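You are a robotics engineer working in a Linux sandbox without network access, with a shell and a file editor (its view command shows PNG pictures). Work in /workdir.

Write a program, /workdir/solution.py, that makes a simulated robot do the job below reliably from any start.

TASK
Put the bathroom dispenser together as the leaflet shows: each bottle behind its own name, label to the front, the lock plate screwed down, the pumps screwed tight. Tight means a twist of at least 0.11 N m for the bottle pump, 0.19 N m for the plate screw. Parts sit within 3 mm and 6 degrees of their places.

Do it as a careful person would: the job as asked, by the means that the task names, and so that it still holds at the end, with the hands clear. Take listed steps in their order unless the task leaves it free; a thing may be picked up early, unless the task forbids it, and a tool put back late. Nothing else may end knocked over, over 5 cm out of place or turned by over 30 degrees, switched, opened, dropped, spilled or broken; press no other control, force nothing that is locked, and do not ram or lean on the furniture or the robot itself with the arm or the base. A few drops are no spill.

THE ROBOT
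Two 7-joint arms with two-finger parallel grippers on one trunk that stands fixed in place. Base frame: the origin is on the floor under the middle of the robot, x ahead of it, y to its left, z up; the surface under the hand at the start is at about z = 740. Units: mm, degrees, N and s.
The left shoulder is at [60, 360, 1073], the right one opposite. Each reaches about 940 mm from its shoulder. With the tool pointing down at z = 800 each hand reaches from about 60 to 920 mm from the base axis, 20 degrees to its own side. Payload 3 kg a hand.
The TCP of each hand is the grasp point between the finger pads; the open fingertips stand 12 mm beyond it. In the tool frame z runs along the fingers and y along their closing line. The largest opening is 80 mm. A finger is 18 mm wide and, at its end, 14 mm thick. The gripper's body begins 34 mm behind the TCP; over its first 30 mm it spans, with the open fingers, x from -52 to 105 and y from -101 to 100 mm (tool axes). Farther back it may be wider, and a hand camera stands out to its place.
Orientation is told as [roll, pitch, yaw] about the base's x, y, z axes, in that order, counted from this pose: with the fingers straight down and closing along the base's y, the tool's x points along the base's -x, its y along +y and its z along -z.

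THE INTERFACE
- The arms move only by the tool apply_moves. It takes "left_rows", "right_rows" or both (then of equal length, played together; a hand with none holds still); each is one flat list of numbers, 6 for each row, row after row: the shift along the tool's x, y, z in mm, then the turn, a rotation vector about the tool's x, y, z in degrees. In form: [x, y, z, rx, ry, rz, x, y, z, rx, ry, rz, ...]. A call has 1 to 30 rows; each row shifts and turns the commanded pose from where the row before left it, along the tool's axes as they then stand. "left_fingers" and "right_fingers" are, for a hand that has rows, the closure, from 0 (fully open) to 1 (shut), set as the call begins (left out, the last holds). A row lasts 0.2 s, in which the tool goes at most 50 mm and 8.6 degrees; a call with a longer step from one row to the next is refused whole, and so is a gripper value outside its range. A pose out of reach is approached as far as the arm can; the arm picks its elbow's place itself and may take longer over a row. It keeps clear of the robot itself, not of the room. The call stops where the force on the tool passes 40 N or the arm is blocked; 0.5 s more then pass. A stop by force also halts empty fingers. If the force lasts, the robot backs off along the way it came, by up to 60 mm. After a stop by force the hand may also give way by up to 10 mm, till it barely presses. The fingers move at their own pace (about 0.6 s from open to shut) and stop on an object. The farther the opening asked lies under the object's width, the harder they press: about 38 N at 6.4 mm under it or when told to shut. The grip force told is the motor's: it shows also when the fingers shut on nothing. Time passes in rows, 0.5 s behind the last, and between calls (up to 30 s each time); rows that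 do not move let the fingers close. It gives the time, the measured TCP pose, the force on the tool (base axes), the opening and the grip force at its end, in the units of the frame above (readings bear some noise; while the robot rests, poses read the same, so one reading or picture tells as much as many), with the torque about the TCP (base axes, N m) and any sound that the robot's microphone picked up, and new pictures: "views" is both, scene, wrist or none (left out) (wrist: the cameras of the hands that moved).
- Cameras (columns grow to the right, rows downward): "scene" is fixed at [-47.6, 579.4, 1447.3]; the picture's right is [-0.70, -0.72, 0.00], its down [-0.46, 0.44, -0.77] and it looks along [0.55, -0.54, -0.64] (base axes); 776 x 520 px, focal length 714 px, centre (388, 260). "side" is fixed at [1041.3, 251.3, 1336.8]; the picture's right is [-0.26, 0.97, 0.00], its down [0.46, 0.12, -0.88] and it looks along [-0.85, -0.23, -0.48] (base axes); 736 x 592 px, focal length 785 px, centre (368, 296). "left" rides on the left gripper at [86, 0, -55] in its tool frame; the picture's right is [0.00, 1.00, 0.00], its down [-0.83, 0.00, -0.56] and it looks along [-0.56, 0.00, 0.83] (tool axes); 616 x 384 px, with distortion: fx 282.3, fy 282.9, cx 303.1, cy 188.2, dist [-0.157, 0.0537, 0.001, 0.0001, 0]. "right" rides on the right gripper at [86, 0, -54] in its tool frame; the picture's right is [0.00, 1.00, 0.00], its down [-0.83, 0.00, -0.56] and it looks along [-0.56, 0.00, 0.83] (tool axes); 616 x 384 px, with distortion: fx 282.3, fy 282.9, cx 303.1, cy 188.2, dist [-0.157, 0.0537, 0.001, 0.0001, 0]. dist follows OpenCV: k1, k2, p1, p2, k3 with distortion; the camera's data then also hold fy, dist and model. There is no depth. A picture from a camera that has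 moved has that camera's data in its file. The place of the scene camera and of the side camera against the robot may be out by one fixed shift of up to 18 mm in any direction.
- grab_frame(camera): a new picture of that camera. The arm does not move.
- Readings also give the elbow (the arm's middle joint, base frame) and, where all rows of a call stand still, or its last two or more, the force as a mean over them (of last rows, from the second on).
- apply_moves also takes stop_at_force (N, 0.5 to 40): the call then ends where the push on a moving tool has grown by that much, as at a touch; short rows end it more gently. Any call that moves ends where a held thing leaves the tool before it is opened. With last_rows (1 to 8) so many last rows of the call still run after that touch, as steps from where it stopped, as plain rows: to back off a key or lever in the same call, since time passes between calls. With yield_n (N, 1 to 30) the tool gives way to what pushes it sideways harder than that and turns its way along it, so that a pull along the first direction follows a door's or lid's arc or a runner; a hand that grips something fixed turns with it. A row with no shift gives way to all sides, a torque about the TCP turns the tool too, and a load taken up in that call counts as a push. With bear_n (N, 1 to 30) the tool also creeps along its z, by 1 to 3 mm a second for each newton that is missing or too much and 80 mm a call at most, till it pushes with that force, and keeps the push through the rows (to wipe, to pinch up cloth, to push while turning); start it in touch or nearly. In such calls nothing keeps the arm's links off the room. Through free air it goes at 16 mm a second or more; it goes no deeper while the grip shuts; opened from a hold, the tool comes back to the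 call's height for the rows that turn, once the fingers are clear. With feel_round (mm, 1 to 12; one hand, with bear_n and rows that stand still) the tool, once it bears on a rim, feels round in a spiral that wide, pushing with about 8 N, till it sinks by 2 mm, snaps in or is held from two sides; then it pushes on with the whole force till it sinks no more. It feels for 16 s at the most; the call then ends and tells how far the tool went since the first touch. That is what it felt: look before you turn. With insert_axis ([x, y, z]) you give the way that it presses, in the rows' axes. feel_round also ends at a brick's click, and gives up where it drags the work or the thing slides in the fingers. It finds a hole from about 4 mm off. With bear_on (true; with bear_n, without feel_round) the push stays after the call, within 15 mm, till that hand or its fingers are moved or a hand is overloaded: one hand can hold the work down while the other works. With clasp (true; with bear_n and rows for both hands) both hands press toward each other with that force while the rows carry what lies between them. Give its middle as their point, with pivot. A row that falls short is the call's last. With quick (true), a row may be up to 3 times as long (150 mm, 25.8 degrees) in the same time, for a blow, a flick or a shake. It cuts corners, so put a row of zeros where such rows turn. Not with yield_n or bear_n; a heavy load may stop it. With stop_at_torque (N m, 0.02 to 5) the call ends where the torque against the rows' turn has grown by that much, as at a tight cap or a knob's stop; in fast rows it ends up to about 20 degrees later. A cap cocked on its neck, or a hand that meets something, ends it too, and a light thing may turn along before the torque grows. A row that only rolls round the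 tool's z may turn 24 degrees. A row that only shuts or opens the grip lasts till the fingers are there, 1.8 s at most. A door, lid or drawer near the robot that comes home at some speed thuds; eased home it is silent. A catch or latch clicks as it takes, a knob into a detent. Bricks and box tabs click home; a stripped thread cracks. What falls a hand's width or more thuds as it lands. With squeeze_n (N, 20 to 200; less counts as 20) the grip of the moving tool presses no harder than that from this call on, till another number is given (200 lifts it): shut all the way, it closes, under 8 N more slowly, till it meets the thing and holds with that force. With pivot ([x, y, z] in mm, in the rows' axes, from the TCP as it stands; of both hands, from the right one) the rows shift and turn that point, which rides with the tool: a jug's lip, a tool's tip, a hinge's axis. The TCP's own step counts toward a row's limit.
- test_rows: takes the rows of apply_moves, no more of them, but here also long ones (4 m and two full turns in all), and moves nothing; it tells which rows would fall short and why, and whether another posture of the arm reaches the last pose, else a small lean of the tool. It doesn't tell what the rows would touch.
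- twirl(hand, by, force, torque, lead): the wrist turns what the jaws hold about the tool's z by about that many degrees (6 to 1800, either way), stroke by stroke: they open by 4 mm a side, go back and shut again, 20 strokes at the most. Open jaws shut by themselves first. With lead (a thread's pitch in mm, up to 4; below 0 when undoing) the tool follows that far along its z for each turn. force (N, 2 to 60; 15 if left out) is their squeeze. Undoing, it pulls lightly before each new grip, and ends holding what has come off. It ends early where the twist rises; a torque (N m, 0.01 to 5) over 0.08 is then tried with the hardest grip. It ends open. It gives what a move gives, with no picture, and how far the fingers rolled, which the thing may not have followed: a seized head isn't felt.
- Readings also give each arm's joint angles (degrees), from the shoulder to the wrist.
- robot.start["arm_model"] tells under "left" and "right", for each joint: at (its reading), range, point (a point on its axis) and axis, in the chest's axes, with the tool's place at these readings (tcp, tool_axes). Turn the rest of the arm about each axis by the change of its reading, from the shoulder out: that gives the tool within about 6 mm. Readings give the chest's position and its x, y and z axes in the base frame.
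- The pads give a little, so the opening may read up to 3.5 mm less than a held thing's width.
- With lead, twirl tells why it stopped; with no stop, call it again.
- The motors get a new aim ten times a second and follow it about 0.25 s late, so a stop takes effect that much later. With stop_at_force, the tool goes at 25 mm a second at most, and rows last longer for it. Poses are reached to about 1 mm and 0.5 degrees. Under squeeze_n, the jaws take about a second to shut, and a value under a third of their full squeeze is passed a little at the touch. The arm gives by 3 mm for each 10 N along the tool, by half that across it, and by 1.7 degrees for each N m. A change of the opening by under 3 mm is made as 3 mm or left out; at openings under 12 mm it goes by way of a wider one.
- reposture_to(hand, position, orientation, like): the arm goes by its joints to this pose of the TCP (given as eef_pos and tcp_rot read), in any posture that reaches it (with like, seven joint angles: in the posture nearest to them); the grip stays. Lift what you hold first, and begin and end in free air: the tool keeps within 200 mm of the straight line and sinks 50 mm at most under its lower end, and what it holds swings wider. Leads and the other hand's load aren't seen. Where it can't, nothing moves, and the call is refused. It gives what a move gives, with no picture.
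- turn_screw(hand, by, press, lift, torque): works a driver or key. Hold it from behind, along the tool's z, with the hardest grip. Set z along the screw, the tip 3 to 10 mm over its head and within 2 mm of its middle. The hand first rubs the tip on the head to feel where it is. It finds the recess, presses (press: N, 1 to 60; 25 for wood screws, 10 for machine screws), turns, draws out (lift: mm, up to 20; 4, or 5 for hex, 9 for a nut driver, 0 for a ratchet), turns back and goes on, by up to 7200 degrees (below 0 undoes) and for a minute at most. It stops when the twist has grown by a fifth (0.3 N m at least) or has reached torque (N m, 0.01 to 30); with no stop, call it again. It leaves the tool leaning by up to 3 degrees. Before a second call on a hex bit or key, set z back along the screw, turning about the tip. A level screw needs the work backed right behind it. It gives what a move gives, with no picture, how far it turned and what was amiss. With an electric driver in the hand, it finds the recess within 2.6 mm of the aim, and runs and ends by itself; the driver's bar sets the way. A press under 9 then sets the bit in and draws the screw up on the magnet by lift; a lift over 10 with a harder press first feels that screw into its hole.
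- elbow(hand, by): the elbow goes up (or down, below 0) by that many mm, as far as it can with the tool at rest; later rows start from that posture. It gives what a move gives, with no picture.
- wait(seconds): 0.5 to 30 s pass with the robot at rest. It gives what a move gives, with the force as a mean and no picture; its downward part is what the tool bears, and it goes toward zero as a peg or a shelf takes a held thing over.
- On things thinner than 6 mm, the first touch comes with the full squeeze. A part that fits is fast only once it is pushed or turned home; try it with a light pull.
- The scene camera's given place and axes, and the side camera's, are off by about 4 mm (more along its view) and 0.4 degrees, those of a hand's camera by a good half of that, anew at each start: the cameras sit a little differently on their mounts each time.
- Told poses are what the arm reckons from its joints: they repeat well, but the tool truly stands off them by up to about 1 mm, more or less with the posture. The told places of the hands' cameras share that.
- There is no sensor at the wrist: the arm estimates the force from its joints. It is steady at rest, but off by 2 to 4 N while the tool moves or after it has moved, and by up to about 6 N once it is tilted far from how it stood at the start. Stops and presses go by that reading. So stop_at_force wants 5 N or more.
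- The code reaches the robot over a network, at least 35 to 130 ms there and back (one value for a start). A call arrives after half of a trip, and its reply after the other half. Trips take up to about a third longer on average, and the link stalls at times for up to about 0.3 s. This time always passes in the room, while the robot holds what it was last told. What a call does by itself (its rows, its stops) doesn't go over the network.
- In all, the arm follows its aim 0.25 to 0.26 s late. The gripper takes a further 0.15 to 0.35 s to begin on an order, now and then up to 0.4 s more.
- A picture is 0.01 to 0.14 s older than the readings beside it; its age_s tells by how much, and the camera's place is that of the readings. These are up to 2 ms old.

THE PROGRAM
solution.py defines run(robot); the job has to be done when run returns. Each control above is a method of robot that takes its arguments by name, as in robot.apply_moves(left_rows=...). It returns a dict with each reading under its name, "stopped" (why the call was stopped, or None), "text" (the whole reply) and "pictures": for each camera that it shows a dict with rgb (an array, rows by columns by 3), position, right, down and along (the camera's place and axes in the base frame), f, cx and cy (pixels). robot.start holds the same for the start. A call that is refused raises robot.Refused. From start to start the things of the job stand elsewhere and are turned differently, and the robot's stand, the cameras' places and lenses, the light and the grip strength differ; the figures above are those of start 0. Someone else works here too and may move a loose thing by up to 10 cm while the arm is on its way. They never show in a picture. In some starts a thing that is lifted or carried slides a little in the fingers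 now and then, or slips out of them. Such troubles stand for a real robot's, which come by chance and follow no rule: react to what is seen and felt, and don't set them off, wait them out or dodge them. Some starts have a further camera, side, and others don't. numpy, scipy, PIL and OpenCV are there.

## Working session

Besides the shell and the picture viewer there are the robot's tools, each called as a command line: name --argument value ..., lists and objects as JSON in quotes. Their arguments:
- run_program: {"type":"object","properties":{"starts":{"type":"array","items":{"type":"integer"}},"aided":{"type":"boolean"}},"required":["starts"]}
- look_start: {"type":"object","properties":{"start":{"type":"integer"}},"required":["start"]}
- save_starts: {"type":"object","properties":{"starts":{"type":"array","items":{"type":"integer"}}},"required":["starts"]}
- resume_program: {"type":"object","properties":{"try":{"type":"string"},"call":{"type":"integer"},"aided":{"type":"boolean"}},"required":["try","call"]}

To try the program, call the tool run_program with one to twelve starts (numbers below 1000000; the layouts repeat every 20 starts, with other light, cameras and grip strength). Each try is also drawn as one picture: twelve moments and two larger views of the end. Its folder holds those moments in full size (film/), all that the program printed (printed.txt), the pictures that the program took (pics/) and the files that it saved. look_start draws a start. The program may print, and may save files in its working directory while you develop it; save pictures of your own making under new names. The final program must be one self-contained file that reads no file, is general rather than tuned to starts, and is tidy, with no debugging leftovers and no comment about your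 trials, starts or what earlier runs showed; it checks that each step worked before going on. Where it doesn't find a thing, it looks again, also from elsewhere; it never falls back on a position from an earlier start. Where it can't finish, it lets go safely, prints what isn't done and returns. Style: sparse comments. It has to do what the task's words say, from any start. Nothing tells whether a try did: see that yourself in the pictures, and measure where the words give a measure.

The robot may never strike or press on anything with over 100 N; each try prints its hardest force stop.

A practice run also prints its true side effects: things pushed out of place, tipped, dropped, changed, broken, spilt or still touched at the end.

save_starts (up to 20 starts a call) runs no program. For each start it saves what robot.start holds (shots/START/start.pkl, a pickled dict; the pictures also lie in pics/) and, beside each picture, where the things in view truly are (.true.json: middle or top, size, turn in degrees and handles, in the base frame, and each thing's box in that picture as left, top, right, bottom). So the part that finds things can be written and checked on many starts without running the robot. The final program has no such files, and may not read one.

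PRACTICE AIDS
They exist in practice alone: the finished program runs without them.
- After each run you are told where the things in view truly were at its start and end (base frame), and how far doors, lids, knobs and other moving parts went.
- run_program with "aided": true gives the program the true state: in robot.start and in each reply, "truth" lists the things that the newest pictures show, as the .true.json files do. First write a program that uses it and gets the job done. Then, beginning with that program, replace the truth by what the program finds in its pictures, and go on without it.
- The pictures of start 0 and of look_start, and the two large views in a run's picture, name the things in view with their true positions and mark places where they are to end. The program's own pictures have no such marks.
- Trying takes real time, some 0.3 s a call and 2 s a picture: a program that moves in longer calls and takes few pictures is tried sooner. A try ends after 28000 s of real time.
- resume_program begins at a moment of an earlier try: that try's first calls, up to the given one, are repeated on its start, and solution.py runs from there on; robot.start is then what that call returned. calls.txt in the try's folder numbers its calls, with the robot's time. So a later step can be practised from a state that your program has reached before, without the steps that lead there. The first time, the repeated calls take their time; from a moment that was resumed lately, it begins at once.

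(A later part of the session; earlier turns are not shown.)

```bash
cd /workdir; cat dev/src/c_shapes.py
```

```text
# ---------------------------------------------------------------- shapes

class Solid:
    """A convex piece of a thing. Its tone tells whether it is lighter (1) or darker (-1) than what is round it."""

    def __init__(self, corners, colour=None, tone=0, outlined=True):
        self.corners, self.colour, self.tone, self.outlined = np.array(corners, float), colour, tone, outlined
        planes = np.unique(ConvexHull(self.corners).equations.round(4), axis=0)
        self.normals, self.offsets = planes[:, :3], planes[:, 3]

    def distance(self, points):
        return (points @ self.normals.T + self.offsets).max(-1)

    def crossed(self, origin, points, far=1.0, grow=0.0):
        """Whether the rays from the origin to the points (times `far`) pass through it."""
        height = self.normals @ origin + self.offsets - grow
        slope = (points - origin) @ self.normals.T
        t = -height / np.where(np.abs(slope) < 1e-9, 1e-9, slope)
        enter, leave = np.where(slope < -1e-9, t, -np.inf).max(1), np.where(slope > -1e-9, t, np.inf).min(1)
        return np.maximum(enter, 0) < np.minimum(leave, far)

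    def surface(self, spacing):
        low, high = self.corners.min(0), self.corners.max(0)
        points = lattice(*[np.linspace(a, b, int((b - a) / spacing) + 2) for a, b in zip(low, high)])
        points = points[np.abs(self.distance(points)) < 0.6 * spacing]
        heights = points @ self.normals.T + self.offsets
        points = points - heights.max(1)[:, None] * self.normals[heights.argmax(1)]
        return np.vstack([self.corners, points[self.distance(points) < 0.5]])


def block(xs, ys, zs, *look, **options):
    return Solid(lattice(xs, ys, zs), *look, **options)


def rod(profile, *look, at=(0, 0), **options):
    """A solid of revolution along z from (z, radius) pairs."""
    return Solid(np.vstack([ring((*at, z), r) for z, r in profile]), *look, **options)


# How a thing can rest: its tilt, the height of its origin, the yaws that look different.
Stance = namedtuple("Stance", "tilt height yaws")
# The tool's pose in the thing's frame, the opening on the way there, the width then held. A rough grasp only serves to
# shift a thing. Where the shutting fingers drag the thing into line, `start` is the tool's pose before that.
Grasp = namedtuple("Grasp", "pose opening width cost rough start", defaults=[0.0, False, None])
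# Grasps across a fallen thing, at a station on its axis and drawn back from it. A lean above zero is toward its top.
Side = namedtuple("Side", "station opening width leans back", defaults=[(0,), 0.0])
# How far a thing may be off its expected pose: three shifts, three turns.
FLAT = vec(20, 20, 0, 0, 0, 20)
ROUND = vec(20, 20, 0, 0, 0, 0)
ASKEW = vec(20, 20, 8, 8, 8, 20)
FIRM = vec(0.7, 0.2, 0.3, 0.1, 0.3, 0.3)
SLID = vec(3, 0.2, 3, 0.2, 4, 0.3)
IN_OTHER_HAND = vec(4, 3, 4, 0.5, 4, 0.5)


class Model:
    """Solids, rims (closed lines with the tone inside them) and spots (colour, weight, points).

    `details` are rims that only show from nearby. `doubles` are poses, in its own frame, in which it looks much the same.
    """

    def __init__(self, solids, rims=(), spots=(), stances=(), grasps=(), sides=(), squeeze=40, spacing=6.0,
                 standing=FLAT, in_hand=(SLID,), rolls=(0,), doubles=(), details=()):
        self.solids, self.rims, self.details, self.spots, self.stances = solids, rims, details, spots, stances
        self.grasps, self.sides, self.squeeze, self.spacing = grasps, sides, squeeze, spacing
        self.standing, self.in_hand, self.rolls, self.doubles = standing, in_hand, rolls, doubles
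        self.corners = np.vstack([solid.corners for solid in solids])
        self.middle = (self.corners.min(0) + self.corners.max(0)) / 2

    @cached_property
    def tumbles(self):
        """The stances in which it can come down on other things, or beside the board."""
        tilt, _, yaws = self.stances[-1]
        along = np.eye(3)[np.ptp(self.corners @ tilt.T, axis=0).argmax()]
        stances = []
        for pitch, roll in itertools.product((0, 9, -9, 19, -19, 30, -30, 42, -42, 56, -56, 75, -75), self.rolls):
            R = spin(np.cross(along, Z) * pitch) @ spin(along * roll) @ tilt
            lowest = -(self.corners @ R[2]).min() - BOARD_THICKNESS
            heights = np.arange(lowest, 165 - self.middle @ R[2], 10 + 4 * bool(pitch))
            stances += [Stance(R, height, range(yaws.start, yaws.stop, max(yaws.step, 5))) for height in heights]
        return stances

    @cached_property
    def cloud(self):
        return np.vstack([solid.surface(self.spacing) for solid in self.solids])


class Thing:
    """A model at a pose. The pose is kept in the frame of the hand or thing that carries it, if any."""

    def __init__(self, model, pose, name="", found=True, carrier=None):
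        self.model, self.local, self.name, self.found, self.carrier = model, pose, name, found, carrier
        self.match, self.doubted, self.phantoms = 0.0, None, []

    @property
    def pose(self):
        return compose(self.carrier.pose, self.local) if self.carrier else self.local

    @pose.setter
    def pose(self, pose):
        self.local = compose(inverse(self.carrier.pose), pose) if self.carrier else pose

    def pass_to(self, carrier):
        pose, self.carrier = self.pose, carrier
        self.pose = pose

    @property
    def held(self):
        return isinstance(self.carrier, Arm)

    @property
    def crosswise(self):
        return self.held and self.carrier.grasp.rough

    def rides_on(self, other):
        return isinstance(self.carrier, Thing) and (self.carrier is other or self.carrier.rides_on(other))

    @property
    def p(self):
        return self.pose[0]

    @property
    def R(self):
        return self.pose[1]

    @property
    def yaw(self):
        return heading(self.R[:, 0])

    @property
    def lies(self):
        return abs(self.R[2, 2]) < 0.7

    @property
    def fallen(self):
        """Whether it has to be stood up before it can be used."""
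        return self.crosswise if self.held else self.R[2, 2] < 0.9

    @property
    def tipped(self):
        """Whether it rests on its side, and is to be gripped across."""
        return bool(self.fallen and self.model.sides)

    @property
    def middle(self):
        return carry(self.pose, self.model.middle)

    @property
    def corners(self):
        return carry(self.pose, self.model.corners)

    @property
    def marks(self):
        """A few points all over it."""
        cloud = self.model.cloud
        return carry(self.pose, cloud[np.linspace(0, len(cloud) - 1, 40).astype(int)])

    @property
    def suspect(self):
        """Whether it is at a place where a closer look has missed it before."""
        return any(norm(self.middle - phantom) < 8 for phantom in self.phantoms)

    @property
    def doubles(self):
        poses = [] if self.carrier else [compose(self.pose, double) for double in self.model.doubles]
        return [pose for pose in poses if self.lies or pose[1][2, 2] > 0]

    def at(self, *local):
        return carry(self.pose, vec(*local))

    def seat(self, *local, yaw=0.0):
        """A place on it, which moves with it."""
        return Thing(None, upright(local, yaw), carrier=self)

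    def contains(self, points, depth):
        local = carry(inverse(self.pose), points)
        return any(solid.distance(local).min() < -depth for solid in self.model.solids)

    def hides(self, origin, points, grow=0.0):
        back = inverse(self.pose)
        origin, points = carry(back, origin), carry(back, points)
        return np.any([solid.crossed(origin, points, grow=grow) for solid in self.model.solids], axis=0)


def rectangle(half_x, half_y, z):
    return vec((1, 1, 0), (-1, 1, 0), (-1, -1, 0), (1, -1, 0)) * (half_x, half_y, 0) + Z * z


def border(half_x, half_y, z, n=(5, 12)):
    return np.vstack([lattice(np.linspace(-half_x, half_x, n[0]), (-half_y, half_y), z),
                      lattice((-half_x, half_x), np.linspace(-half_y, half_y, n[1]), z)])


def from_above(points, yaws, opening, width):
    """Grasps in the order of their points and yaws, the earlier ones preferred."""
    return [Grasp((vec(*p), pointing(yaw)), opening, width, i + 0.3 * (j // 2))
            for i, p in enumerate(points) for j, yaw in enumerate(yaws)]


FINGERTIP = 12.0
FINGER_ENDS = lattice((-9.5, 9.5), (-25, 25), FINGERTIP)
PALM = Solid(np.vstack([lattice((-19, 19), (-102, 102), (-110, -39)), lattice((-18, 18), (-97, 97), -34),
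                        ring((0, 0, -97), 32, 8)]))
HAND_BODY = [block((-53, -19), (-16, 16), (-81, -45)), block((75, 108), (-13, 13), (-83, -47)),
             Solid(np.vstack([lattice(20, (-8, 8), (-102, -86)), lattice(80, (-8, 8), (-78, -62))])),
             rod([(-300, 62), (-150, 62), (-108, 46)]), block((-31, 31), (-95, 95), (-155, -104))]


@lru_cache(None)
def gripper(opening, whole=True):
    solids, inner = [], opening / 2
    for side in (1, -1):
        solids.append(block((-9.5, 9.5), (side * inner, side * (inner + 14.5)), (-8, FINGERTIP)))
        solids.append(Solid(np.vstack([lattice((-10, 10), (side * inner, side * (inner + 15)), -4),
                                       lattice((-11, 11), (side * (inner + 6), side * (inner + 29)), -34)])))
    return Model(solids + [PALM] + HAND_BODY * whole, spacing=10.0)


STEEL, SHINY = 2, 3
LEVEL = np.eye(3)
TABLE_HEIGHT, BOARD_THICKNESS = 740.0, 10.0
BOARD_HALF = vec(140, 340)
STANDS = ((-70, -205), (-30, -295), (60, -225))
STAND_HEIGHT = 110.0
SCREW_HOLES = ((-100, 85), (-100, 145))
BLOCK_HEIGHT = 16.0
REST_HEIGHT = 12.0
POCKETS = (70.0, 0.0, -70.0)
POCKET_FLOOR, POCKET_RIM = 12.0, 38.0
POSTS = (122.0, -122.0)
POST_HEIGHT = 122.0
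PLATE_THICKNESS = 5.0
BOTTLE_HEIGHT = 134.0
LENGTHWISE = [upright((0, y, 0)) for y in range(-98, 99, 14) if y]

FIXTURES = Model(
    [rod([(0, 12), (STAND_HEIGHT, 12)], "grey", at=at) for at in STANDS]
    + [block((-112, -88), (73, 157), (0, BLOCK_HEIGHT), "wood")]
    + [block((-45, 5), (y - 5, y + 5), (0, REST_HEIGHT), "wood", outlined=False) for y in (-90, 90)], spacing=4.0)

BOARD = Model(
    FIXTURES.solids + [block((-140, 140), (-340, 340), (-BOARD_THICKNESS, 0), "board")],
    spots=[("wood", 1.0, border(132, 332, 0)), ("wood", -1.0, border(152, 352, 0))],
    stances=[Stance(LEVEL, 0, range(-32, 33, 4))])

LEAFLET = Model(
    [Solid(np.vstack([lattice((152, 360), (-222, 222), -10), lattice((280, 290), (-222, 222), 260)]))],
    spots=[("plain", weight, vec(*[(161 + 0.47 * z, side * y, z) for side in (1, -1) for y in ys for z in (0, 15, 30)]))
           for weight, ys in ((1.0, range(165, 210, 10)), (-1.0, range(215, 260, 10)))], spacing=14.0)

HOLDER = Model(
    [block((-42, 42), (-136.3, 136.3), (4, 10.5), "dark", -1)]
    + [block((-30, 30), (y - 30, y + 30), (10.5, POCKET_RIM), "dark", -1, outlined=False) for y in POCKETS]
    + [rod([(10.5, 8), (POST_HEIGHT, 8)], "grey", at=(0, y), outlined=False) for y in POSTS],
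    rims=[(ring((0, y, POST_HEIGHT), 8.2), 1) for y in POSTS],
    spots=[("dark", 1.0, border(36, 130, 11)), ("dark", -1.0, border(50, 144, 4))],
    stances=[Stance(LEVEL, 0, range(-90, 90, 3))], doubles=LENGTHWISE)
POST_TOP = Model([rod([(-2, 8), (0, 8)], outlined=False)], rims=[(ring((0, 0, 0), 8.2), 1), (ring((0, 0, 0), 2.7, 12), -1)])
NAME_TAG = lattice(-30, np.arange(-22, 23, 2), (16, 19, 22, 25))

PLATE = Model(
    [block((-22, 22), (-134, 134), (0, PLATE_THICKNESS), "light", outlined=False)],
    rims=[(rectangle(22, 134, PLATE_THICKNESS), SHINY)]
    + [(ring((0, y, PLATE_THICKNESS), 13), -1) for y in POCKETS]
    + [(ring((0, y, PLATE_THICKNESS), 2.75, 12), -1) for y in POSTS],
    spots=[("light", 0.9, border(18, 130, 6)), ("grey", 0.1, border(18, 130, 6)), ("light", -0.6, border(28, 140, 6)),
           ("light", -0.4, np.vstack([ring((0, y, 6), 7, 4) for y in POCKETS]))],
    stances=[Stance(LEVEL, height, range(-90, 90, 3)) for height in (REST_HEIGHT, 0)],
    grasps=from_above([(0, 0, 10), (0, 0, 12.7)], (90, -90), 60, 44)
    + [Grasp((vec(0, y, z), spin(X * lean) @ pointing(yaw)), 60, 44, abs(y) / 50 + abs(lean) / 20, True)
       for y in (0, 35, -35, 70, -70, 105, -105) for z, lean in ((8, 0), (12.7, 0), (8, 35), (8, -35)) for yaw in (90, -90)]
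    + [Grasp((vec(-19 * np.sin(np.radians(roll)), y, 2.5), spin(Y * -roll) @ pointing(yaw)), 24, 5, 2 + abs(y) / 50, True)
       for y in (35, -35, 105, -105) for roll in (90, -90) for yaw in (90, -90)],
    in_hand=(FIRM, SLID), rolls=(0, 25, -25, 55, -55, 90), doubles=LENGTHWISE)
HOLE = Model([rod([(-1, 5), (0, 5)], outlined=False)], rims=[(ring((0, 0, 0), 2.9, 16), -1)])


SIDES = (0, 90, 180, 270)


def bottle_model(colour):
    walls = [lattice((-a, a), (-b, b), (2.5, 107)) for a, b in ((24.8, 23), (23, 24.8))]
    body = np.vstack(walls + [rectangle(23, 23, z) for z in (0, 109)])
    return Model(
        [Solid(body, colour), rod([(109, 12.3), (BOTTLE_HEIGHT, 12.3)], colour)],
        rims=[(ring((0, 0, BOTTLE_HEIGHT), 8.9), -1)],
        spots=[(colour, 0.6, border(20, 20, 102, (3, 3))), (colour, 0.4, border(20, 20, 24, (3, 3))),
               (colour, -0.4, border(32, 32, 102, (4, 4))), (colour, -0.4, border(32, 32, 24, (4, 4)))],
        stances=[Stance(LEVEL, 0, range(0, 90, 6)), Stance(spin(Y * 90), 25, range(0, 360, 6))],
        grasps=from_above([(0, 0, 104)], (90, -90, 0, 180), 66, 50)
        + [Grasp((Z * z, pointing(yaw, lean)), 66, 50, 1 + abs(lean) / 15)
           for yaw in SIDES for z, lean in ((104, 15), (104, -15), (101, 30), (101, -30))]
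        + [Grasp((Z * 124, pointing(yaw, lean)), 44, 24.6, 1 + abs(lean) / 15, True)
           for yaw in range(0, 360, 45) for lean in (0, 20, -20)],
        rolls=(0, 30, -30), doubles=[(Z * 109, spin(X * 180))],
        sides=[Side(95, 66, 50, (45, 35, 55), 10), Side(60, 66, 50, (0, 25, -25), 14), Side(25, 66, 50, (0, -25), 14)])


BOTTLES = {name: bottle_model(colour)
           for name, colour in (("shampoo", "orange"), ("shower gel", "green"), ("lotion", "light"))}
MOUTH = Model([rod([(-2, 12.3), (0, 12.3)], outlined=False)], rims=[(ring((0, 0, 0), 8.9), -1)])
LABEL = lattice(-25, np.arange(-17, 18), np.arange(43, 86)).reshape(35, 43, 3)

# A pump's origin is where its collar is gripped, and its nozzle points along -x.
PUMP_STANDING, PUMP_LOOSE, PUMP_TIGHT = 3.0, 9.5, 3.0
PUMP_TUBE = 108.0
PUMP_PITCH, PUMP_TURNS = 3.0, 2
NOZZLE = Model([block((-29.5, -10), (-3.5, 3.5), (21, 28))])
PUMP = Model(
    [rod([(17, 10.5), (27.7, 10.5), (29, 9)], "dark", -1), rod([(3, 5), (17, 5)], "grey", outlined=False),
     rod([(-16, 16.5), (2, 16.5), (3, 15.3)], "dark", -1), rod([(-36, 7.25), (-16, 7.25)], "light", 1),
     rod([(-PUMP_TUBE, 2.75), (-36, 2.75)], "light", 1), block((-29.5, 0), (-3.5, 3.5), (21, 28), "dark", -1)],
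    spots=[("dark", 0.4, lattice((-12, 0, 12), 0, (-12, -2))), ("grey", 0.3, lattice((-6, 6), 0, (20, 26))),
           ("dark", 0.2, lattice((-19, -22, -25, -28), 0, 24.5)), ("grey", 0.6, lattice(0, 0, np.arange(-104, -20, 8))),
           ("grey", -0.4, lattice((-9, 9), 0, np.arange(-104, -40, 16))), ("dark", -0.5, lattice((-24, 24), 0, (-12, -2)))],
    stances=[Stance(spin(Y * 90) @ spin(Z * roll), 16.5, range(0, 360, 3)) for roll in (115, -115)],
    grasps=from_above([(0, 0, 0)], (0, 180, 20, 200, -20, 160), 50, 33)
    + [Grasp((0 * Z, spin(Y * lean) @ pointing(yaw)), 50, 33, lean / 8) for lean in (15, 25) for yaw in (0, 180)],
    sides=[Side(-5, 50, 33, (45, 35, 55, 0), 3)],
    squeeze=30, spacing=4.0, standing=ROUND, in_hand=(FIRM, SLID), rolls=(0, 115, 230))

# A screw's origin is the top of its head.
SCREW_LENGTH, SCREW_HEAD, SCREW_LOOSE = 16.0, 4.0, 8.7
SCREW_PITCH = 0.8
SCREW = Model(
    [rod([(-SCREW_HEAD, 4.5), (-0.6, 4.5), (0, 4)], "steel"),
     rod([(-SCREW_LENGTH, 1.6), (1 - SCREW_LENGTH, 2.3), (-SCREW_HEAD, 2.3)], "steel", STEEL)],
    rims=[(ring((0, 0, 0), 4.3), STEEL)], details=HOLE.rims * 2,
    spots=[("steel", 0.5, lattice(0, (-3, 0, 3), -2)), ("steel", 0.5, lattice(0, 0, (-6, -10, -14))),
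           ("wood", 1.0, lattice(0, (-7, 7), (-10, -14))),
           ("wood", 1.0, vec((0, 0, 6), (0, 9, -2), (0, -9, -2), (0, 0, -22)))],
    stances=[Stance(tilt, level + height, yaws) for level in (0, BLOCK_HEIGHT)
             for tilt, height, yaws in ((LEVEL, SCREW_LENGTH, (0, 90)), (spin(Y * 78), 5.2, range(0, 360, 12)))],
    grasps=from_above([(0, 0, 8.7)], [yaw + half for yaw in range(0, 180, 30) for half in (0, 180)], 20, 9),
    sides=[Side(3.5, 20, 9, back=7)], squeeze=30, spacing=2.0, standing=ROUND, in_hand=())

# The driver's origin is the end of its handle, which is a little flatter along x.
DRIVER_TIP = vec(0, 0, 204)
DRIVER = Model(
    [Solid(rod(profile).corners * (0.94, 1, 1), *look) for profile, *look in (
        ([(0, 9), (4, 14.3), (11, 16.5), (17.5, 16.7)], "yellow"), ([(17.5, 16.7), (48, 16.5), (78, 13)], "dark", -1),
        ([(78, 13), (96, 13.5), (102, 10.5), (105.5, 7.5)], "yellow"))]
    + [rod([(105.5, 2.7), (197.5, 2.7), (DRIVER_TIP[2], 0.3)], "grey")],
    spots=[("yellow", 0.4, lattice(0, (-8, 0, 8), (6, 13))), ("yellow", 0.4, lattice(0, (-6, 0, 6), (86, 98))),
           ("dark", 0.4, lattice(0, (-8, 8), (32, 50, 68))), ("grey", 0.3, lattice(0, 0, np.arange(115, 200, 12))),
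           ("dark", -0.3, lattice(0, (-24, 24), (32, 50, 68)))],
    stances=[Stance(spin(Y * 92.8), 16.8, range(0, 360, 3))],
    grasps=[Grasp((Z * 26, spin(Z * roll)), 56, 30) for roll in (90, 270)],
    sides=[Side(92, 50, 27, (0, 20, -20), 1)], squeeze=60, spacing=4.0)
BIT = Model([rod([(-40, 2.7), (-10.5, 2.7)], tone=-1), rod([(-10.5, 2.7), (-6.5, 2.7), (-0.5, 0.3)], tone=-1)])
```

```bash
cd /workdir; cat dev/src/d_vision.py; cat dev/lg.sh dev/sum.sh dev/res.sh dev/mock.py
```

```text
# ---------------------------------------------------------------- vision

# log(green / red) and log(blue / green), counted from the board's wood
HUES = {"wood": (0, 0), "shadow": (-0.08, -0.15), "plain": (0.21, 0.37), "table": (0.41, 0.28),
        "green": (0.66, 0.15), "orange": (-0.17, -0.42), "yellow": (0.15, -0.24)}
PAD_THICKNESS = 9.4
GOOD_MATCH, SURE_MATCH = 0.45, 0.72
PRINTED = 0.09
NEAR, WIDE = (6, 4, 3, 2, 2), (12, 9, 6, 4, 3, 2, 2)


def ramp(value, low, high):
    return np.clip((value - low) / (high - low), 0, 1)


def sample(image, pixels):
    shape = pixels.shape[:-1]
    flat = np.float32(pixels).reshape(-1, 2)
    pad = np.vstack([flat, np.zeros((256 - len(flat) % 256, 2), np.float32)]).reshape(-1, 256, 2)
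    values = cv2.remap(image, pad, None, cv2.INTER_LINEAR, borderMode=cv2.BORDER_REPLICATE)
    return values.reshape(-1, *image.shape[2:])[:len(flat)].reshape(shape + image.shape[2:])


def camera_pose(picture):
    axes = np.column_stack([picture[k] for k in ("right", "down", "along")])
    return vec(*picture["position"]), Rotation.from_matrix(axes).as_matrix()


class Lens:
    """One hand's camera, with what is learned about it: the error of its mount, and how it sees the wood."""

    def __init__(self, picture, tool):
        self.mount = compose(inverse(tool), camera_pose(picture))
        self.focal, self.centre = vec(picture["f"], picture.get("fy", picture["f"])), vec(picture["cx"], picture["cy"])
        self.distortion = picture.get("dist", [0] * 5)
        self.size = vec(*picture["rgb"].shape[1::-1])
        self.error = np.zeros(6)
        self.wood = None

    def project(self, local):
        depth = np.maximum(local[..., 2], 0.4 * np.linalg.norm(local, axis=-1))
        x, y = local[..., 0] / depth, local[..., 1] / depth
        k1, k2, p1, p2, k3 = self.distortion
        r2 = x * x + y * y
        gain = 1 + r2 * (k1 + r2 * (k2 + r2 * k3))
        x, y = x * gain + 2 * p1 * x * y + p2 * (r2 + 2 * x * x), y * gain + p1 * (r2 + 2 * y * y) + 2 * p2 * x * y
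        return np.stack([x, y], -1) * self.focal + self.centre


class Sight:
    """What a hand's camera takes in with the tool at a pose. `moving` maps things in the way to their poses."""

    def __init__(self, lens, tool, opening, moving):
        self.lens, self.opening = lens, opening
        self.hand = Thing(gripper(round(opening), False), tool)
        self.moving = {thing: Thing(thing.model, pose) for thing, pose in moving.items()}

    @property
    def eye(self):
        return compose(compose(self.hand.pose, self.lens.mount), (self.lens.error[:3], spin(self.lens.error[3:])))

    def project(self, points):
        origin, axes = self.eye
        return self.lens.project((points - origin) @ axes)

    def framed(self, pixels, margin=3):
        return np.all((pixels > margin) & (pixels < self.lens.size - margin), axis=-1)

    def blinds(self, others, subject=None):
        moving = [copy for thing, copy in self.moving.items() if thing is not subject]
        return [self.hand, *moving, *(thing for thing in others if thing is not subject)]

    def sees(self, points, others=(), subject=None, grow=1.0):
        seen, origin = self.framed(self.project(points)), self.eye[0]
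        for thing in self.blinds(others, subject):
            if seen.any():
                seen[seen] = ~thing.hides(origin, points[seen], grow)
        return seen


class View(Sight):
    """A picture, with a map for each colour."""

    def __init__(self, picture, lens, tool, opening, moving):
        super().__init__(lens, (tool[0], camera_pose(picture)[1] @ lens.mount[1].T), opening, moving)
        smooth = cv2.GaussianBlur(np.float32(picture["rgb"]), (0, 0), 0.8) + 3
        red, green, blue = smooth.transpose(2, 0, 1)
        warm = (green > 0.6 * red) & (green < 0.88 * red) & (blue > 0.45 * green) & (blue < 0.78 * green) & (red > 50)
        if lens.wood is None or warm.mean() > 0.2:
            lens.wood = np.median(smooth[warm], axis=0) if warm.any() else vec(150, 115, 74)
        self.rgb = np.float32(smooth / lens.wood[1])
        logs = np.log(smooth / lens.wood)
        self.shade = np.float32(logs[..., 1])
        a, b = logs[..., 1] - logs[..., 0], logs[..., 2] - logs[..., 1]
        cost = np.stack([2 * (a - u) ** 2 + (b - v) ** 2 for u, v in HUES.values()]) / 0.04
        odds = np.exp(cost.min(0) - cost)
        black, hues = ramp(-self.shade, 1.1, 1.5), dict(zip(HUES, odds / odds.sum(0)))
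        maps = {name: share * (1 - black) for name, share in hues.items()}
        maps["steel"] = ramp(a + b, 0.06, 0.36) * (1 - hues["green"])
        maps["wood"] += maps.pop("shadow")
        maps["dark"] = np.maximum(maps["plain"] * ramp(-self.shade, 0.0, 0.5), black)
        maps["light"] = maps["plain"] * ramp(self.shade, -0.3, 0.15)
        maps["grey"] = maps["plain"] + black
        self.maps = {name: np.float32(share) for name, share in maps.items()}

    def open_area(self, others, colour, level):
        """Where the picture can show a colour at a height: not behind known things, nor in front of like ones."""
        area = np.ones(self.shade.shape, np.uint8)
        for thing in self.blinds(others):
            for solid in thing.model.solids:
                corners = carry(thing.pose, solid.corners)
                if not alike(solid.colour, colour):
                    if corners[:, 2].max() < level:
                        continue
                    corners[:, 2] = np.maximum(corners[:, 2], level)
                pixels = self.project(np.vstack([corners, (corners + corners[::-1]) / 2]))
                if solid is not PALM and self.framed(pixels, -150).any():
                    cv2.fillConvexPoly(area, cv2.convexHull(np.int32(pixels)), 0)
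        return np.float32(cv2.erode(area, np.ones((3, 3), np.uint8)))


def alike(colour, other):
    pair = {colour, other}
    return colour is None or colour == other != "wood" or pair <= {"light", "grey", "dark", "steel"} and pair != {"light", "dark"}


def share_of(colour, points, views, others=(), subject=None):
    """The colour's share at those of the points that the views show."""
    shares = [sample(view.maps[colour], view.project(points))[view.sees(points, others, subject)] for view in views]
    return np.concatenate(shares)


def lettering(view, points):
    """How much dark print a grid of points shows."""
    patch = sample(view.shade, view.project(points))
    return float(np.percentile(cv2.morphologyEx(patch, cv2.MORPH_BLACKHAT, np.ones((9, 9))), 92))


def search(model, stances, views, centre, half, others, fineness=50):
    """Slides the model's spots over the level plane through `centre`. Returns three (score, pose) for each stance."""
    colours, weights, points = zip(*[(colour, weight / len(points), point)
                                     for colour, weight, points in model.spots for point in points])
    radius = np.linalg.norm(points, axis=1).max()
    cell = float(np.clip(radius / fineness, 1.5, 5))
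    pad = int(radius / cell) + 2
    nx, ny = (2 * int(h / cell) + 1 for h in half)
    grid = lattice(np.arange(nx + 2 * pad) - nx // 2 - pad, np.arange(ny + 2 * pad) - ny // 2 - pad, 0) * cell
    grid = grid.reshape(nx + 2 * pad, -1, 3) + centre

    @lru_cache(None)
    def layer(colour, z):
        total, count = 0.03, 0.1
        for view in views:
            pixels = view.project(grid + Z * z)
            seen = sample(view.open_area(others, colour, centre[2] + z), pixels) * view.framed(pixels)
            total, count = total + seen * sample(view.maps[colour], pixels), count + seen
        return np.float32(total / count)

    found = []
    for tilt, height, yaws in stances:
        tilted = np.array(points) @ tilt.T
        layers = [np.float32(weight) * layer(colour, 3 * round((height + z) / 3)) for colour, weight, z in zip(colours, weights, tilted[:, 2])]
        scores = np.zeros((len(yaws), nx, ny), np.float32)
        for score, yaw in zip(scores, yaws):
            for values, (i, j) in zip(layers, np.int32(np.rint(pad + tilted @ spin(Z * yaw)[:2].T / cell)).tolist()):
                score += values[i:i + nx, j:j + ny]
        top = scores.max(0)
        found.append([])
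        for _ in range(3):
            i, j = np.unravel_index(top.argmax(), top.shape)
            found[-1].append((top[i, j], (grid[i + pad, j + pad] + Z * height, spin(Z * yaws[scores[:, i, j].argmax()]) @ tilt)))
            cv2.circle(top, (int(j), int(i)), 4, -9, -1)
    return found


def outline(thing, view, others=()):
    """Visible points of a thing's edges in its own frame, their outward directions in the picture, their tones."""
    pose = thing.pose
    to_camera = compose(inverse(view.eye), pose)
    eye = inverse(to_camera)[0]
    loops = [(rim, tone, None) for rim, tone in (*thing.model.rims, *thing.model.details * (norm(eye) < 150))]
    for solid in thing.model.solids:
        local = carry(to_camera, solid.corners)
        if solid.outlined and local[:, 2].min() > 5:
            hull = cv2.convexHull(np.float32(1000 * local[:, :2] / local[:, 2:]), returnPoints=False)[:, 0]
            against_room = thing.crosswise and solid.tone != STEEL
            loops.append((solid.corners[hull], 0 if against_room else solid.tone, solid))
    found = [(np.zeros((0, 3)), np.zeros((0, 2)), np.zeros(0))]
    for loop, tone, owner in loops:
        loop = np.vstack([loop, loop[:1]])
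        pixels = view.lens.project(carry(to_camera, loop))
        run = np.concatenate([[0], np.cumsum(np.linalg.norm(np.diff(pixels, axis=0), axis=1))])
        n = int(np.clip(run[-1] / 3, 16, 150))
        marks = (np.arange(n) + 0.5) / n * run[-1]
        points, before, after = (np.column_stack([np.interp((marks + d) % run[-1], run, loop[:, k]) for k in range(3)])
                                 for d in (0, -1, 1))
        along = unit(view.lens.project(carry(to_camera, after)) - view.lens.project(carry(to_camera, before)) + 1e-9)
        turning = np.sign(np.sum(pixels[:-1, 0] * pixels[1:, 1] - pixels[1:, 0] * pixels[:-1, 1]))
        keep = np.ones(n, bool)
        for solid in thing.model.solids:
            if solid is not owner:
                same = owner is not None and solid.colour == owner.colour
                keep &= ~solid.crossed(eye, points, far=9 if same else 1, grow=0.6 if same else -0.3)
        found.append((points[keep], turning * along[keep, ::-1] * (1, -1), np.full(keep.sum(), tone)))
    points, outward, tones = (np.concatenate(column) for column in zip(*found))
    seen = view.sees(carry(pose, points), others, thing)
    return points[seen], outward[seen], tones[seen]


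def seams(view):
    """The outline of the lines where the black pads meet the fingers."""
    y = view.opening / 2 + PAD_THICKNESS
    points = np.vstack([lattice(np.linspace(-7, 6, 16), (-y, y), -5), lattice(9, (-y, y), np.linspace(-3, 8, 16))])
    ahead = points + np.repeat([X, -Z], 32, axis=0)
    along = unit(view.project(carry(view.hand.pose, ahead)) - view.project(carry(view.hand.pose, points)))
    across = along[:, ::-1] * (1, -1)
    return points, across * np.sign(across[:, :1] * points[:, 1:2]), -np.ones(len(points))


def nearest_edges(view, pixels, outward, tones, reach):
    """For each outline point: how far off the likeliest edge lies, and how strong it is."""
    steps = np.arange(-reach - 1, reach + 1.01, 0.5)
    profiles = [sample(image, pixels[:, None] + steps[:, None] * outward[:, None]) for image in (view.rgb, view.maps["steel"])]
    drop, steel = (profile[:, :-2] - profile[:, 2:] for profile in profiles)
    contrast = np.linalg.norm(drop, axis=-1)
    kinds = {1: 1.3 * drop[..., 2], -1: -0.8 * (drop[..., 0] + drop[..., 1]), STEEL: steel + contrast / 4,
             SHINY: np.maximum(1.3 * drop[..., 2], 0.4 * steel + contrast / 4)}
    strength = np.select([tones[:, None] == tone for tone in kinds], list(kinds.values()), contrast)
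    left, middle, right = strength[:, :-2], strength[:, 1:-1], strength[:, 2:]
    peaks = np.where((middle >= left) & (middle >= right), np.maximum(middle, 0), 0)
    k = (np.sqrt(peaks) * np.exp(-0.5 * (steps[2:-2] / reach) ** 2)).argmax(1)
    rows = np.arange(len(k))
    left, middle, right = left[rows, k], middle[rows, k], right[rows, k]
    between = np.clip((right - left) / (2 * (2 * middle - left - right) + 1e-6), -0.5, 0.5)
    return steps[2:-2][k] + 0.5 * between, peaks[rows, k]


def fit(thing, views, others=(), play=FLAT, frame=LEVEL, reaches=NEAR, lens=None):
    """Moves a thing till its edges lie on those in the views. Returns how well they match, from 0 to 1.

    `play` is how far it may shift and turn along the frame's axes. With `lens`, that one's mount is corrected too.
    """
    p, R = thing.pose
    spread = np.concatenate([play, [2, 2, 4, 0.3, 0.3, 0.3] if lens else []])
    free = np.flatnonzero(spread)
    x = np.concatenate([np.zeros(6), lens.error if lens else []])

    def misses(x):
        thing.pose = p + frame @ x[:3], spin(frame @ x[3:6]) @ R
        if lens:
            lens.error = x[6:].copy()
        return np.concatenate([((view.project(carry(owner.pose, points)) - edges) * outward).sum(1)
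                               for owner, view, points, outward, edges in pairs])

    for reach in reaches:
        seen = [(thing, view, *outline(thing, view, others)) for view in views]
        count = sum(len(entry[2]) for entry in seen)
        if lens:
            seen += [(view.hand, view, *seams(view)) for view in views]
        pairs, weights = [], []
        for owner, view, points, outward, tones in seen:
            world = carry(owner.pose, points)
            near = 170 / np.linalg.norm(world - view.eye[0], axis=1, keepdims=True)
            pixels, zoom = view.project(world), np.clip(near, 1, 3 if owner is thing else 1)
            offset, strength = nearest_edges(view, pixels, outward * zoom, tones, reach)
            pairs.append((owner, view, points, outward / zoom, pixels + offset[:, None] * outward * zoom))
            weights.append(ramp(strength, 0.02, 0.10))
        weights, miss = np.concatenate(weights), misses(x)
        J = np.column_stack([(misses(x + 0.01 * np.eye(len(x))[k]) - miss) / 0.01 for k in free])
        step, stiffness = np.zeros(len(free)), spread[free] ** -2.0
        for _ in range(6):
            w = weights / (1 + ((miss + J @ step) / (0.3 * reach)) ** 2)
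            step = -np.linalg.solve(J.T * w @ J + np.diag(stiffness), J.T * w @ miss + stiffness * x[free])
        x[free] += step
        good = weights * (np.abs(misses(x)) < 1.2)
    colours = [share for colour, weight, points in thing.model.spots if weight > 0 and (colour != "wood" or thing.model is BOARD)
               for share in share_of(colour, carry(thing.pose, points), views, others, thing)]
    thing.match = good[:count].sum() / max(count, 10) * ramp((sum(colours) + 0.3) / (len(colours) + 1), 0.08, 0.3)
    return thing.match


class Patch:
    """A part of a picture at two pixels to the mm, as a map of what stands out from its ground."""

    def __init__(self, view, centre, half, others):
        self.view, self.scale = view, 2 * norm(centre - view.eye[0]) / view.lens.focal[0]
        self.corner = view.project(centre) - half / self.scale
        rows, columns = np.indices((2 * half + 1,) * 2)
        pixels = self.corner + np.stack([columns, rows], -1) / self.scale
        logs = np.log(sample(view.rgb, pixels))
        paler, finer = self.relief(logs[..., 2] - logs[..., 0], 51), self.relief(logs[..., 1], 21)
        found = np.minimum(1, ramp(paler, 0.02, 0.25) + ramp(np.abs(finer), 0.03, 0.4))
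        found *= sample(view.open_area(others, "wood", centre[2]), pixels) * view.framed(pixels)
        grain = 0.1 * ((rows + columns) % 2)  # keeps faint marks from correlating well
        self.map = np.float32(found + grain)

    @staticmethod
    def relief(image, size):
        coded = np.uint8(np.clip(128 + 100 * (image - np.median(image)), 0, 255))
        return (np.float32(coded) - cv2.medianBlur(coded, size)) / 100

    def project(self, points):
        return (self.view.project(points) - self.corner) * self.scale

    def likeness(self, thing, places, half=28):
        """How well the thing's shape fits with its middle at each place."""
        shape = np.zeros((2 * half + 1,) * 2, np.uint8)
        for solid in thing.model.solids:
            corners = self.project(carry(thing.pose, solid.corners)) - self.project(thing.middle) + half
            cv2.fillConvexPoly(shape, cv2.convexHull(np.int32(16 * corners)), 255, cv2.LINE_8, 4)
        scores = cv2.matchTemplate(self.map, cv2.GaussianBlur(np.float32(shape), (0, 0), 1), cv2.TM_CCOEFF_NORMED)
        return sample(scores, self.project(places) - half)


def fit_area(thing, views, others):
    """Like `fit`, for a thing that is too small and shiny to go by its edges."""
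    patches = [Patch(view, thing.middle, 56, others) for view in views if view.sees(thing.marks, others, thing).mean() > 0.6]
    places, best = thing.middle + lattice(*[np.arange(-9, 9.1, 0.5)] * 2, 0), (0, thing.pose)
    for turn in range(-180, 180, 5 if thing.lies else 360) if patches else ():
        R = spin(Z * turn * thing.lies) @ thing.R
        ghost = Thing(thing.model, (thing.middle - R @ thing.model.middle, R))
        scores = np.mean([patch.likeness(ghost, places) for patch in patches], axis=0)
        scores -= 0.08 * (thing.found and thing.lies and abs(turn) > 45)
        if scores.max() > best[0]:
            best = scores.max(), (places[scores.argmax()] - R @ thing.model.middle, R)
    thing.match, thing.pose = ramp(best[0], 0.45, 0.95), best[1]
    return thing.match


def centre_of(model, guess, view, name, least=GOOD_MATCH):
    """Where a round top or hole is, whose height is known."""
    top = Thing(model, upright(guess), name)
    if fit(top, [view], (), vec(4, 4, 0, 0, 0, 0)) < least:
        raise Trouble(f"the {name} does not show where it should")
    return top.p
#!/bin/bash
# lg.sh RUN T0 T1: the log between two times, trimmed
awk "\$1>=$2 && \$1<=$3" /workdir/runs/$1/log.txt | grep -v "# find \|# fetch\|# start_screw\|# withdraw\|plan screw\|>> stopped in row.*as was asked${X:+\|$X}" | sed 's/ q \[.*//; s/; the commanded.*//; s/  */ /g' | cut -c1-${W:-150}
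#!/bin/bash
# sum.sh RUN: short account of each start's log
for d in /workdir/runs/$1*; do echo "--- $(basename $d)"; grep -E "PRINT|INJECT|heard: (thud|cra)|Error|passed|blocked| # (shift|stand_up|put_aside)" $d/log.txt | cut -c1-${W:-125} | head -${N:-14}; done
#!/bin/bash
# res.sh RUN CALL [extra.py]: builds solution.py to resume from a checkpoint
cd /workdir; echo "STATE = '$(base64 -w0 runs/$1/state$(printf %03d $2).pkl)'" > /tmp/state.py; dev/mk.sh dev/src/dbg.py /tmp/state.py ${3:-dev/e14.py}
# dry run without physics or pictures: checks reach and clearance of the planned moves
exec(open('/workdir/dev/lab.py').read())
import json, traceback
CENTRES={0:(428,50),1:(428,-100),2:(378,-100),3:(378,-50),4:(378,0),5:(478,0),6:(478,50),7:(428,-100),8:(478,-50),9:(528,-100),10:(428,-50),11:(478,-100),12:(428,-100),13:(478,-100),14:(478,-150),15:(478,0),16:(478,-50),17:(578,0),18:(528,-150),19:(528,-150)}
def log(*a): pass
def st(*a): pass
def checkpoint(*a): pass
def vs_truth(t): return ''
NOTES=[]; CUR=dict(step='')
class Mock:
    class Refused(Exception): pass
    def __init__(s,n):
        s.start=pickle.load(open(f'/workdir/shots/{n}/start.pkl','rb')); s.now=dict(s.start); s.job=None; s.width={}; s.strokes=0; s.seen={}
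    def note(s,key,value):
        key=(CUR['step'],key)
        if value<s.seen.get(key,(1e9,))[0]: s.seen[key]=(value,)
    def reposture_to(s,hand,position,orientation,like):
        s.now.update({hand+'_eef_pos':position,hand+'_tcp_rot':orientation,hand+'_joint angles':like,'stopped':None}); return dict(s.now)
    def twirl(s,hand,by,force,lead):
        p=s.now[hand+'_eef_pos']; s.now[hand+'_eef_pos']=[p[0],p[1],p[2]-lead*by/360]; return dict(s.now)
    def apply_moves(s,**a):
        h=s.job.left if 'left_rows' in a else s.job.right; n=h.name; rows=np.reshape(a[n+'_rows'],(-1,6)); p,R=h.pose; pivot=vec(*a.get('pivot',(0,0,0)))
        q=np.array([s.now[n+'_joint angles']]); text=''
        if n+'_fingers' in a: s.now[n+'_width']=80*(1-a[n+'_fingers']) if a[n+'_fingers']<1 else s.width.get(n,0)
        obs=[(t,Obstacles([t])) for t in s.job.scene.resting()]
        other=Obstacles([h.other.body])
        for r in rows:
            if not r.any(): continue
            if norm(r[:3])>50 or (norm(r[3:])>8.6 and (norm(r[3:5])>0 or abs(r[5])>24)): raise s.Refused('row too long %s'%r)
            T=R@spin(r[3:]); p,R=p+R@(r[:3]+pivot)-T@pivot,T
            seed=np.array([h.seed(p,R)]); seed[0,6]=h.wrist_angle(p,R,q[0,6])
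            Q,room,elb=h.chain.solve(np.array([p,p]),np.array([R,R]),np.vstack([seed,q]),15)
            k=0 if room[0]>5 and abs(Q[0]-q[0]).max()<40 else 1 if room[1]>=0 else 0
            q=Q[k:k+1]
            if 'bear_n' in a and 'pivot' not in a: p=p-Z*r[5]/120
            if room.max()<2:
                s.note(n+' reach',room.max())
                if os.environ.get('V'): print(CUR['step'],n,p,R[:,2],swing_twist(R)[1],q[0].round())
            for part in h.parts((p,R)):
                for t,o in obs:
                    if t.name=='floor' or norm(t.middle-part.p)<420:
                        g=o.clearance(part.model,part.pose) if part.model is not (h.load and h.load.model) or 'stop_at_force' not in a else 9
                        if g<-2 and t.name=='screw' and os.environ.get('V'): print(CUR['step'],n,p,R[:,2],h.width,t.p,g,[f.name for f in traceback.extract_stack()][-7:-3])
                        if g<0 and t is not CUR.get('target'): s.note('%s %s hits %s'%(n,'load' if h.load and part.model is h.load.model else 'hand',t.name),g)
            g=other.clearance(gripper(round(h.width)),(p,R))
            if g<25: s.note('hands near',g)
        stopped=None
        if 'stop_at_torque' in a: s.strokes+=1; stopped='torque' if s.strokes%2==0 and 'pivot' in a else None
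        s.now.update({n+'_eef_pos':p.tolist(),n+'_tcp_rot':Rotation.from_matrix(R@DOWN).as_euler('xyz',degrees=True).tolist(),n+'_joint angles':q[0].tolist(),'stopped':stopped,'text':text,n+'_torque':[0,0,0.5*('bear_n' in a)]})
        return dict(s.now)
Hand.view=lambda self: Sight(self.lens,self.pose,self.width,self.in_the_way(self.pose))
def _refit(self,t,v,*a): t.match=1; return 1
Scene.refit=_refit
centre_of=lambda m,g,v,*n: g
Finder.faces=lambda self,b,v:{0:1}
def fit(t,*a,**k): t.match=1; return 1
Job.say=lambda *a:None
def _rn(self,pump):
    hand,views=self.looker(pump.p),[]
    for _ in range(2): views.append(hand.look_at(ring(pump.at(0, 0, 25), 28), pump, views, distances=(180,), pitches=(12, 5)))
    return 20
Finder.read_nozzle=_rn
Job.gauge_bit=lambda *a:None
def _rd(self,y): screw=self.screw_in[y]; hand=self.looker(screw.p); hand.reach((screw.p+Z*30,pointing(self.stroke_start(hand,screw))),20); screw.pose=upright(self.plate.at(0,y,9)); self.snug.add(screw)
Job.run_down=_rd
_close=Hand.close_on
def _c(self,t,g): self.link.robot.width[self.name]=g.width or 6; return _close(self,t,g)
Hand.close_on=_c
_lower=Hand.lower
def _l(self,pose,*a):
    self.sink(self.holding_at(pose)); return 0.0
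Hand.lower=_l
for name in 'seat_bottle take_plate lay_plate start_screw take_driver return_driver tighten_screw set_pump tighten_pump hand_over'.split():
    def w(f,name=name):
        def g(self,*a):
            old=CUR['step']; CUR['step']=name
            r=f(self,*a); CUR['step']=old; return r
        return g
    if hasattr(Job,name): setattr(Job,name,w(getattr(Job,name)))
_take=Mover.take
def _t(self,t,plan):
    CUR['target']=t
    if plan: NOTES.append('%s:%s%.1f'%(t.name[:6],plan.hand.name[0],plan.cost))
    return _take(self,t,plan)
Mover.take=_t
def setup(n,rng):
    m=Mock(n); job=Job(Link(m)); m.job=job; B=vec(*CENTRES[n],750); T={}
    for f in glob.glob(f'/workdir/shots/{n}/pics/*.true.json'):
        J=json.load(open(f))
        for t in (J if isinstance(J,list) else J['things']): T[t['name'],tuple(t['centre'])]=t
    def survey():
        for h in job.hands: h.park()
        job.board.pose=upright(B); job.holder.pose=upright(B+(85,0,0)); job.plate.pose=upright(B+(-20,0,12)); job.driver.pose=(B+(-100,42,16.8),spin(Z*-90)@spin(Y*92.8))
        for b,at,y in zip(job.bottles,((-75,300),(70,290),(-10,205)),POCKETS):
            t=[t for (k,_),t in T.items() if k.startswith(b.name[:5]) and 'bottle' in k]
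            b.pose=upright(at_height(t[0]['centre'],750) if t else B+(*at,0),(t[0]['yaw']+90 if t and not os.environ.get('RND') else rng.uniform(0,360))); job.pocket[b]=y; job.labelled.add(b)
        ly=[t for (k,_),t in T.items() if 'screw' in k and 'driver' not in k and t['tilt']>30]
        for s,at in zip(job.screws,SCREW_HOLES): s.pose=upright(B+(*at,20)); s.pass_to(job.board)
        for s,t in zip(job.screws[::-1],ly): s.carrier=None; s.pose=(at_height(t['centre'],755.2),spin(Z*rng.uniform(0,360))@spin(Y*78))
        for s,at in zip(job.pumps,STANDS): s.pose=upright(B+(*at,113)); s.pass_to(job.board)
        for t in job.scene.things+[job.board]: t.found=True
    job.survey=survey
    return m,job
if __name__=='__main__':
  for n in map(int,sys.argv[1:]):
    m,job=setup(n,np.random.default_rng(n+int(os.environ.get('RND',0)))); NOTES.clear(); t0=time.time()
    try: job.assemble()
    except Exception as e: print('   EXC',traceback.format_exc()[-400:] if not isinstance(e,Trouble) else e)
    print('L%d %s %.0fs'%(n,CENTRES[n],time.time()-t0),' '.join(NOTES))
    print('    ','; '.join('%s: %s %.0f'%(*k,v[0]) for k,v in m.seen.items()),flush=True)
```

```bash
cd /workdir; cp -r dev/src dev/src_v10; ls runs | tail -8; grep -n "=====\|@ stroke\|@ lag\|PRINT" runs/047_start60/log.txt | tail -32 | cut -c1-150
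```

```text
046_start44
046_start60
046_start70
047_start37
047_start44
047_start60
047_start70
048_start44
743:1253 ===== put the screwdriver back call 733
750:1264 PRINT Could not put the screwdriver back: the right arm was stopped: stopped in row 16 (right hand): the arm was blocked (hand on something o
771:1298 PRINT Could not take stock: the right arm was stopped: stopped in row 16 (right hand): the arm was blocked (hand on something outside); the c
785:1316 ===== put the screwdriver back call 766
793:1326 PRINT Could not put the screwdriver back: the right arm was stopped: stopped in row 16 (right hand): the arm was blocked (hand on something o
819:1348 ===== put the screwdriver back call 782
850:1378 ===== put a pump on the lotion bottle call 798
925:1449 ===== tighten the pump on the lotion bottle call 830
941:1467 @ stroke 1.1999999999999318 180.15738815638724 [0]
958:1486 @ stroke 1.7999999999999545 180.19999999999993 [0]
972:1503 @ stroke 1.2999999999999545 180.0 [0]
991:1525 @ stroke 1.6999999999999318 195.10000000000002 [0, -0.06, 0.02, 0.08, 0.13]
1001:1533 @ lag -0.09976386264210646 0.07666666666666667 | err  -0.2  -0.1  -0.0 tyaw -17 tilt 0
1021:1551 @ stroke 0.599999999999909 35.50023613735766 [0, 0.46, 0.48, 0.33, 0.36]
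1031:1560 @ lag 29.73654387248891 0.38999999999999996 | err   0.2   0.4  -0.3 tyaw -23 tilt 0
1032:1560 ===== put a pump on the shower gel bottle call 902
1065:1623 PRINT Could not put a pump on the shower gel bottle: the pump was not gripped well.
1083:1644 ===== put a pump on the shower gel bottle call 931
1288:1852 ===== tighten the pump on the shower gel bottle call 1031
1304:1871 @ stroke 1.599999999999909 180.2115726868356 [0]
1321:1890 @ stroke 1.3999999999999773 180.1005236005035 [0]
1335:1906 @ stroke 1.5 180.09973819954882 [0]
1353:1927 @ stroke 1.8999999999999773 194.79973819994768 [0, 0.52, 0.22, 0.34, 0.36]
1363:1938 @ lag 13.510206860734456 0.3066666666666667 | err   0.1  -0.3  -0.0 tyaw -2 tilt 0
1364:1938 ===== put a pump on the shampoo bottle call 1081
1604:2179 ===== tighten the pump on the shampoo bottle call 1193
1618:2193 @ stroke 1.5 180.19515238312738 [0]
1635:2212 @ stroke 1.6000000000000227 180.20026180005237 [0]
1652:2231 @ stroke 1.3999999999999773 180.2001745331467 [0]
1673:2254 @ stroke 1.3000000000000682 194.59982546685325 [0, 0.05, 0.06, 0.1, 0.36]
1683:2264 @ lag 14.367732265343705 0.17333333333333334 | err   0.0  -0.1  -0.0 tyaw -1 tilt 0
1684:2264 ===== clear the hands call 1247
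```

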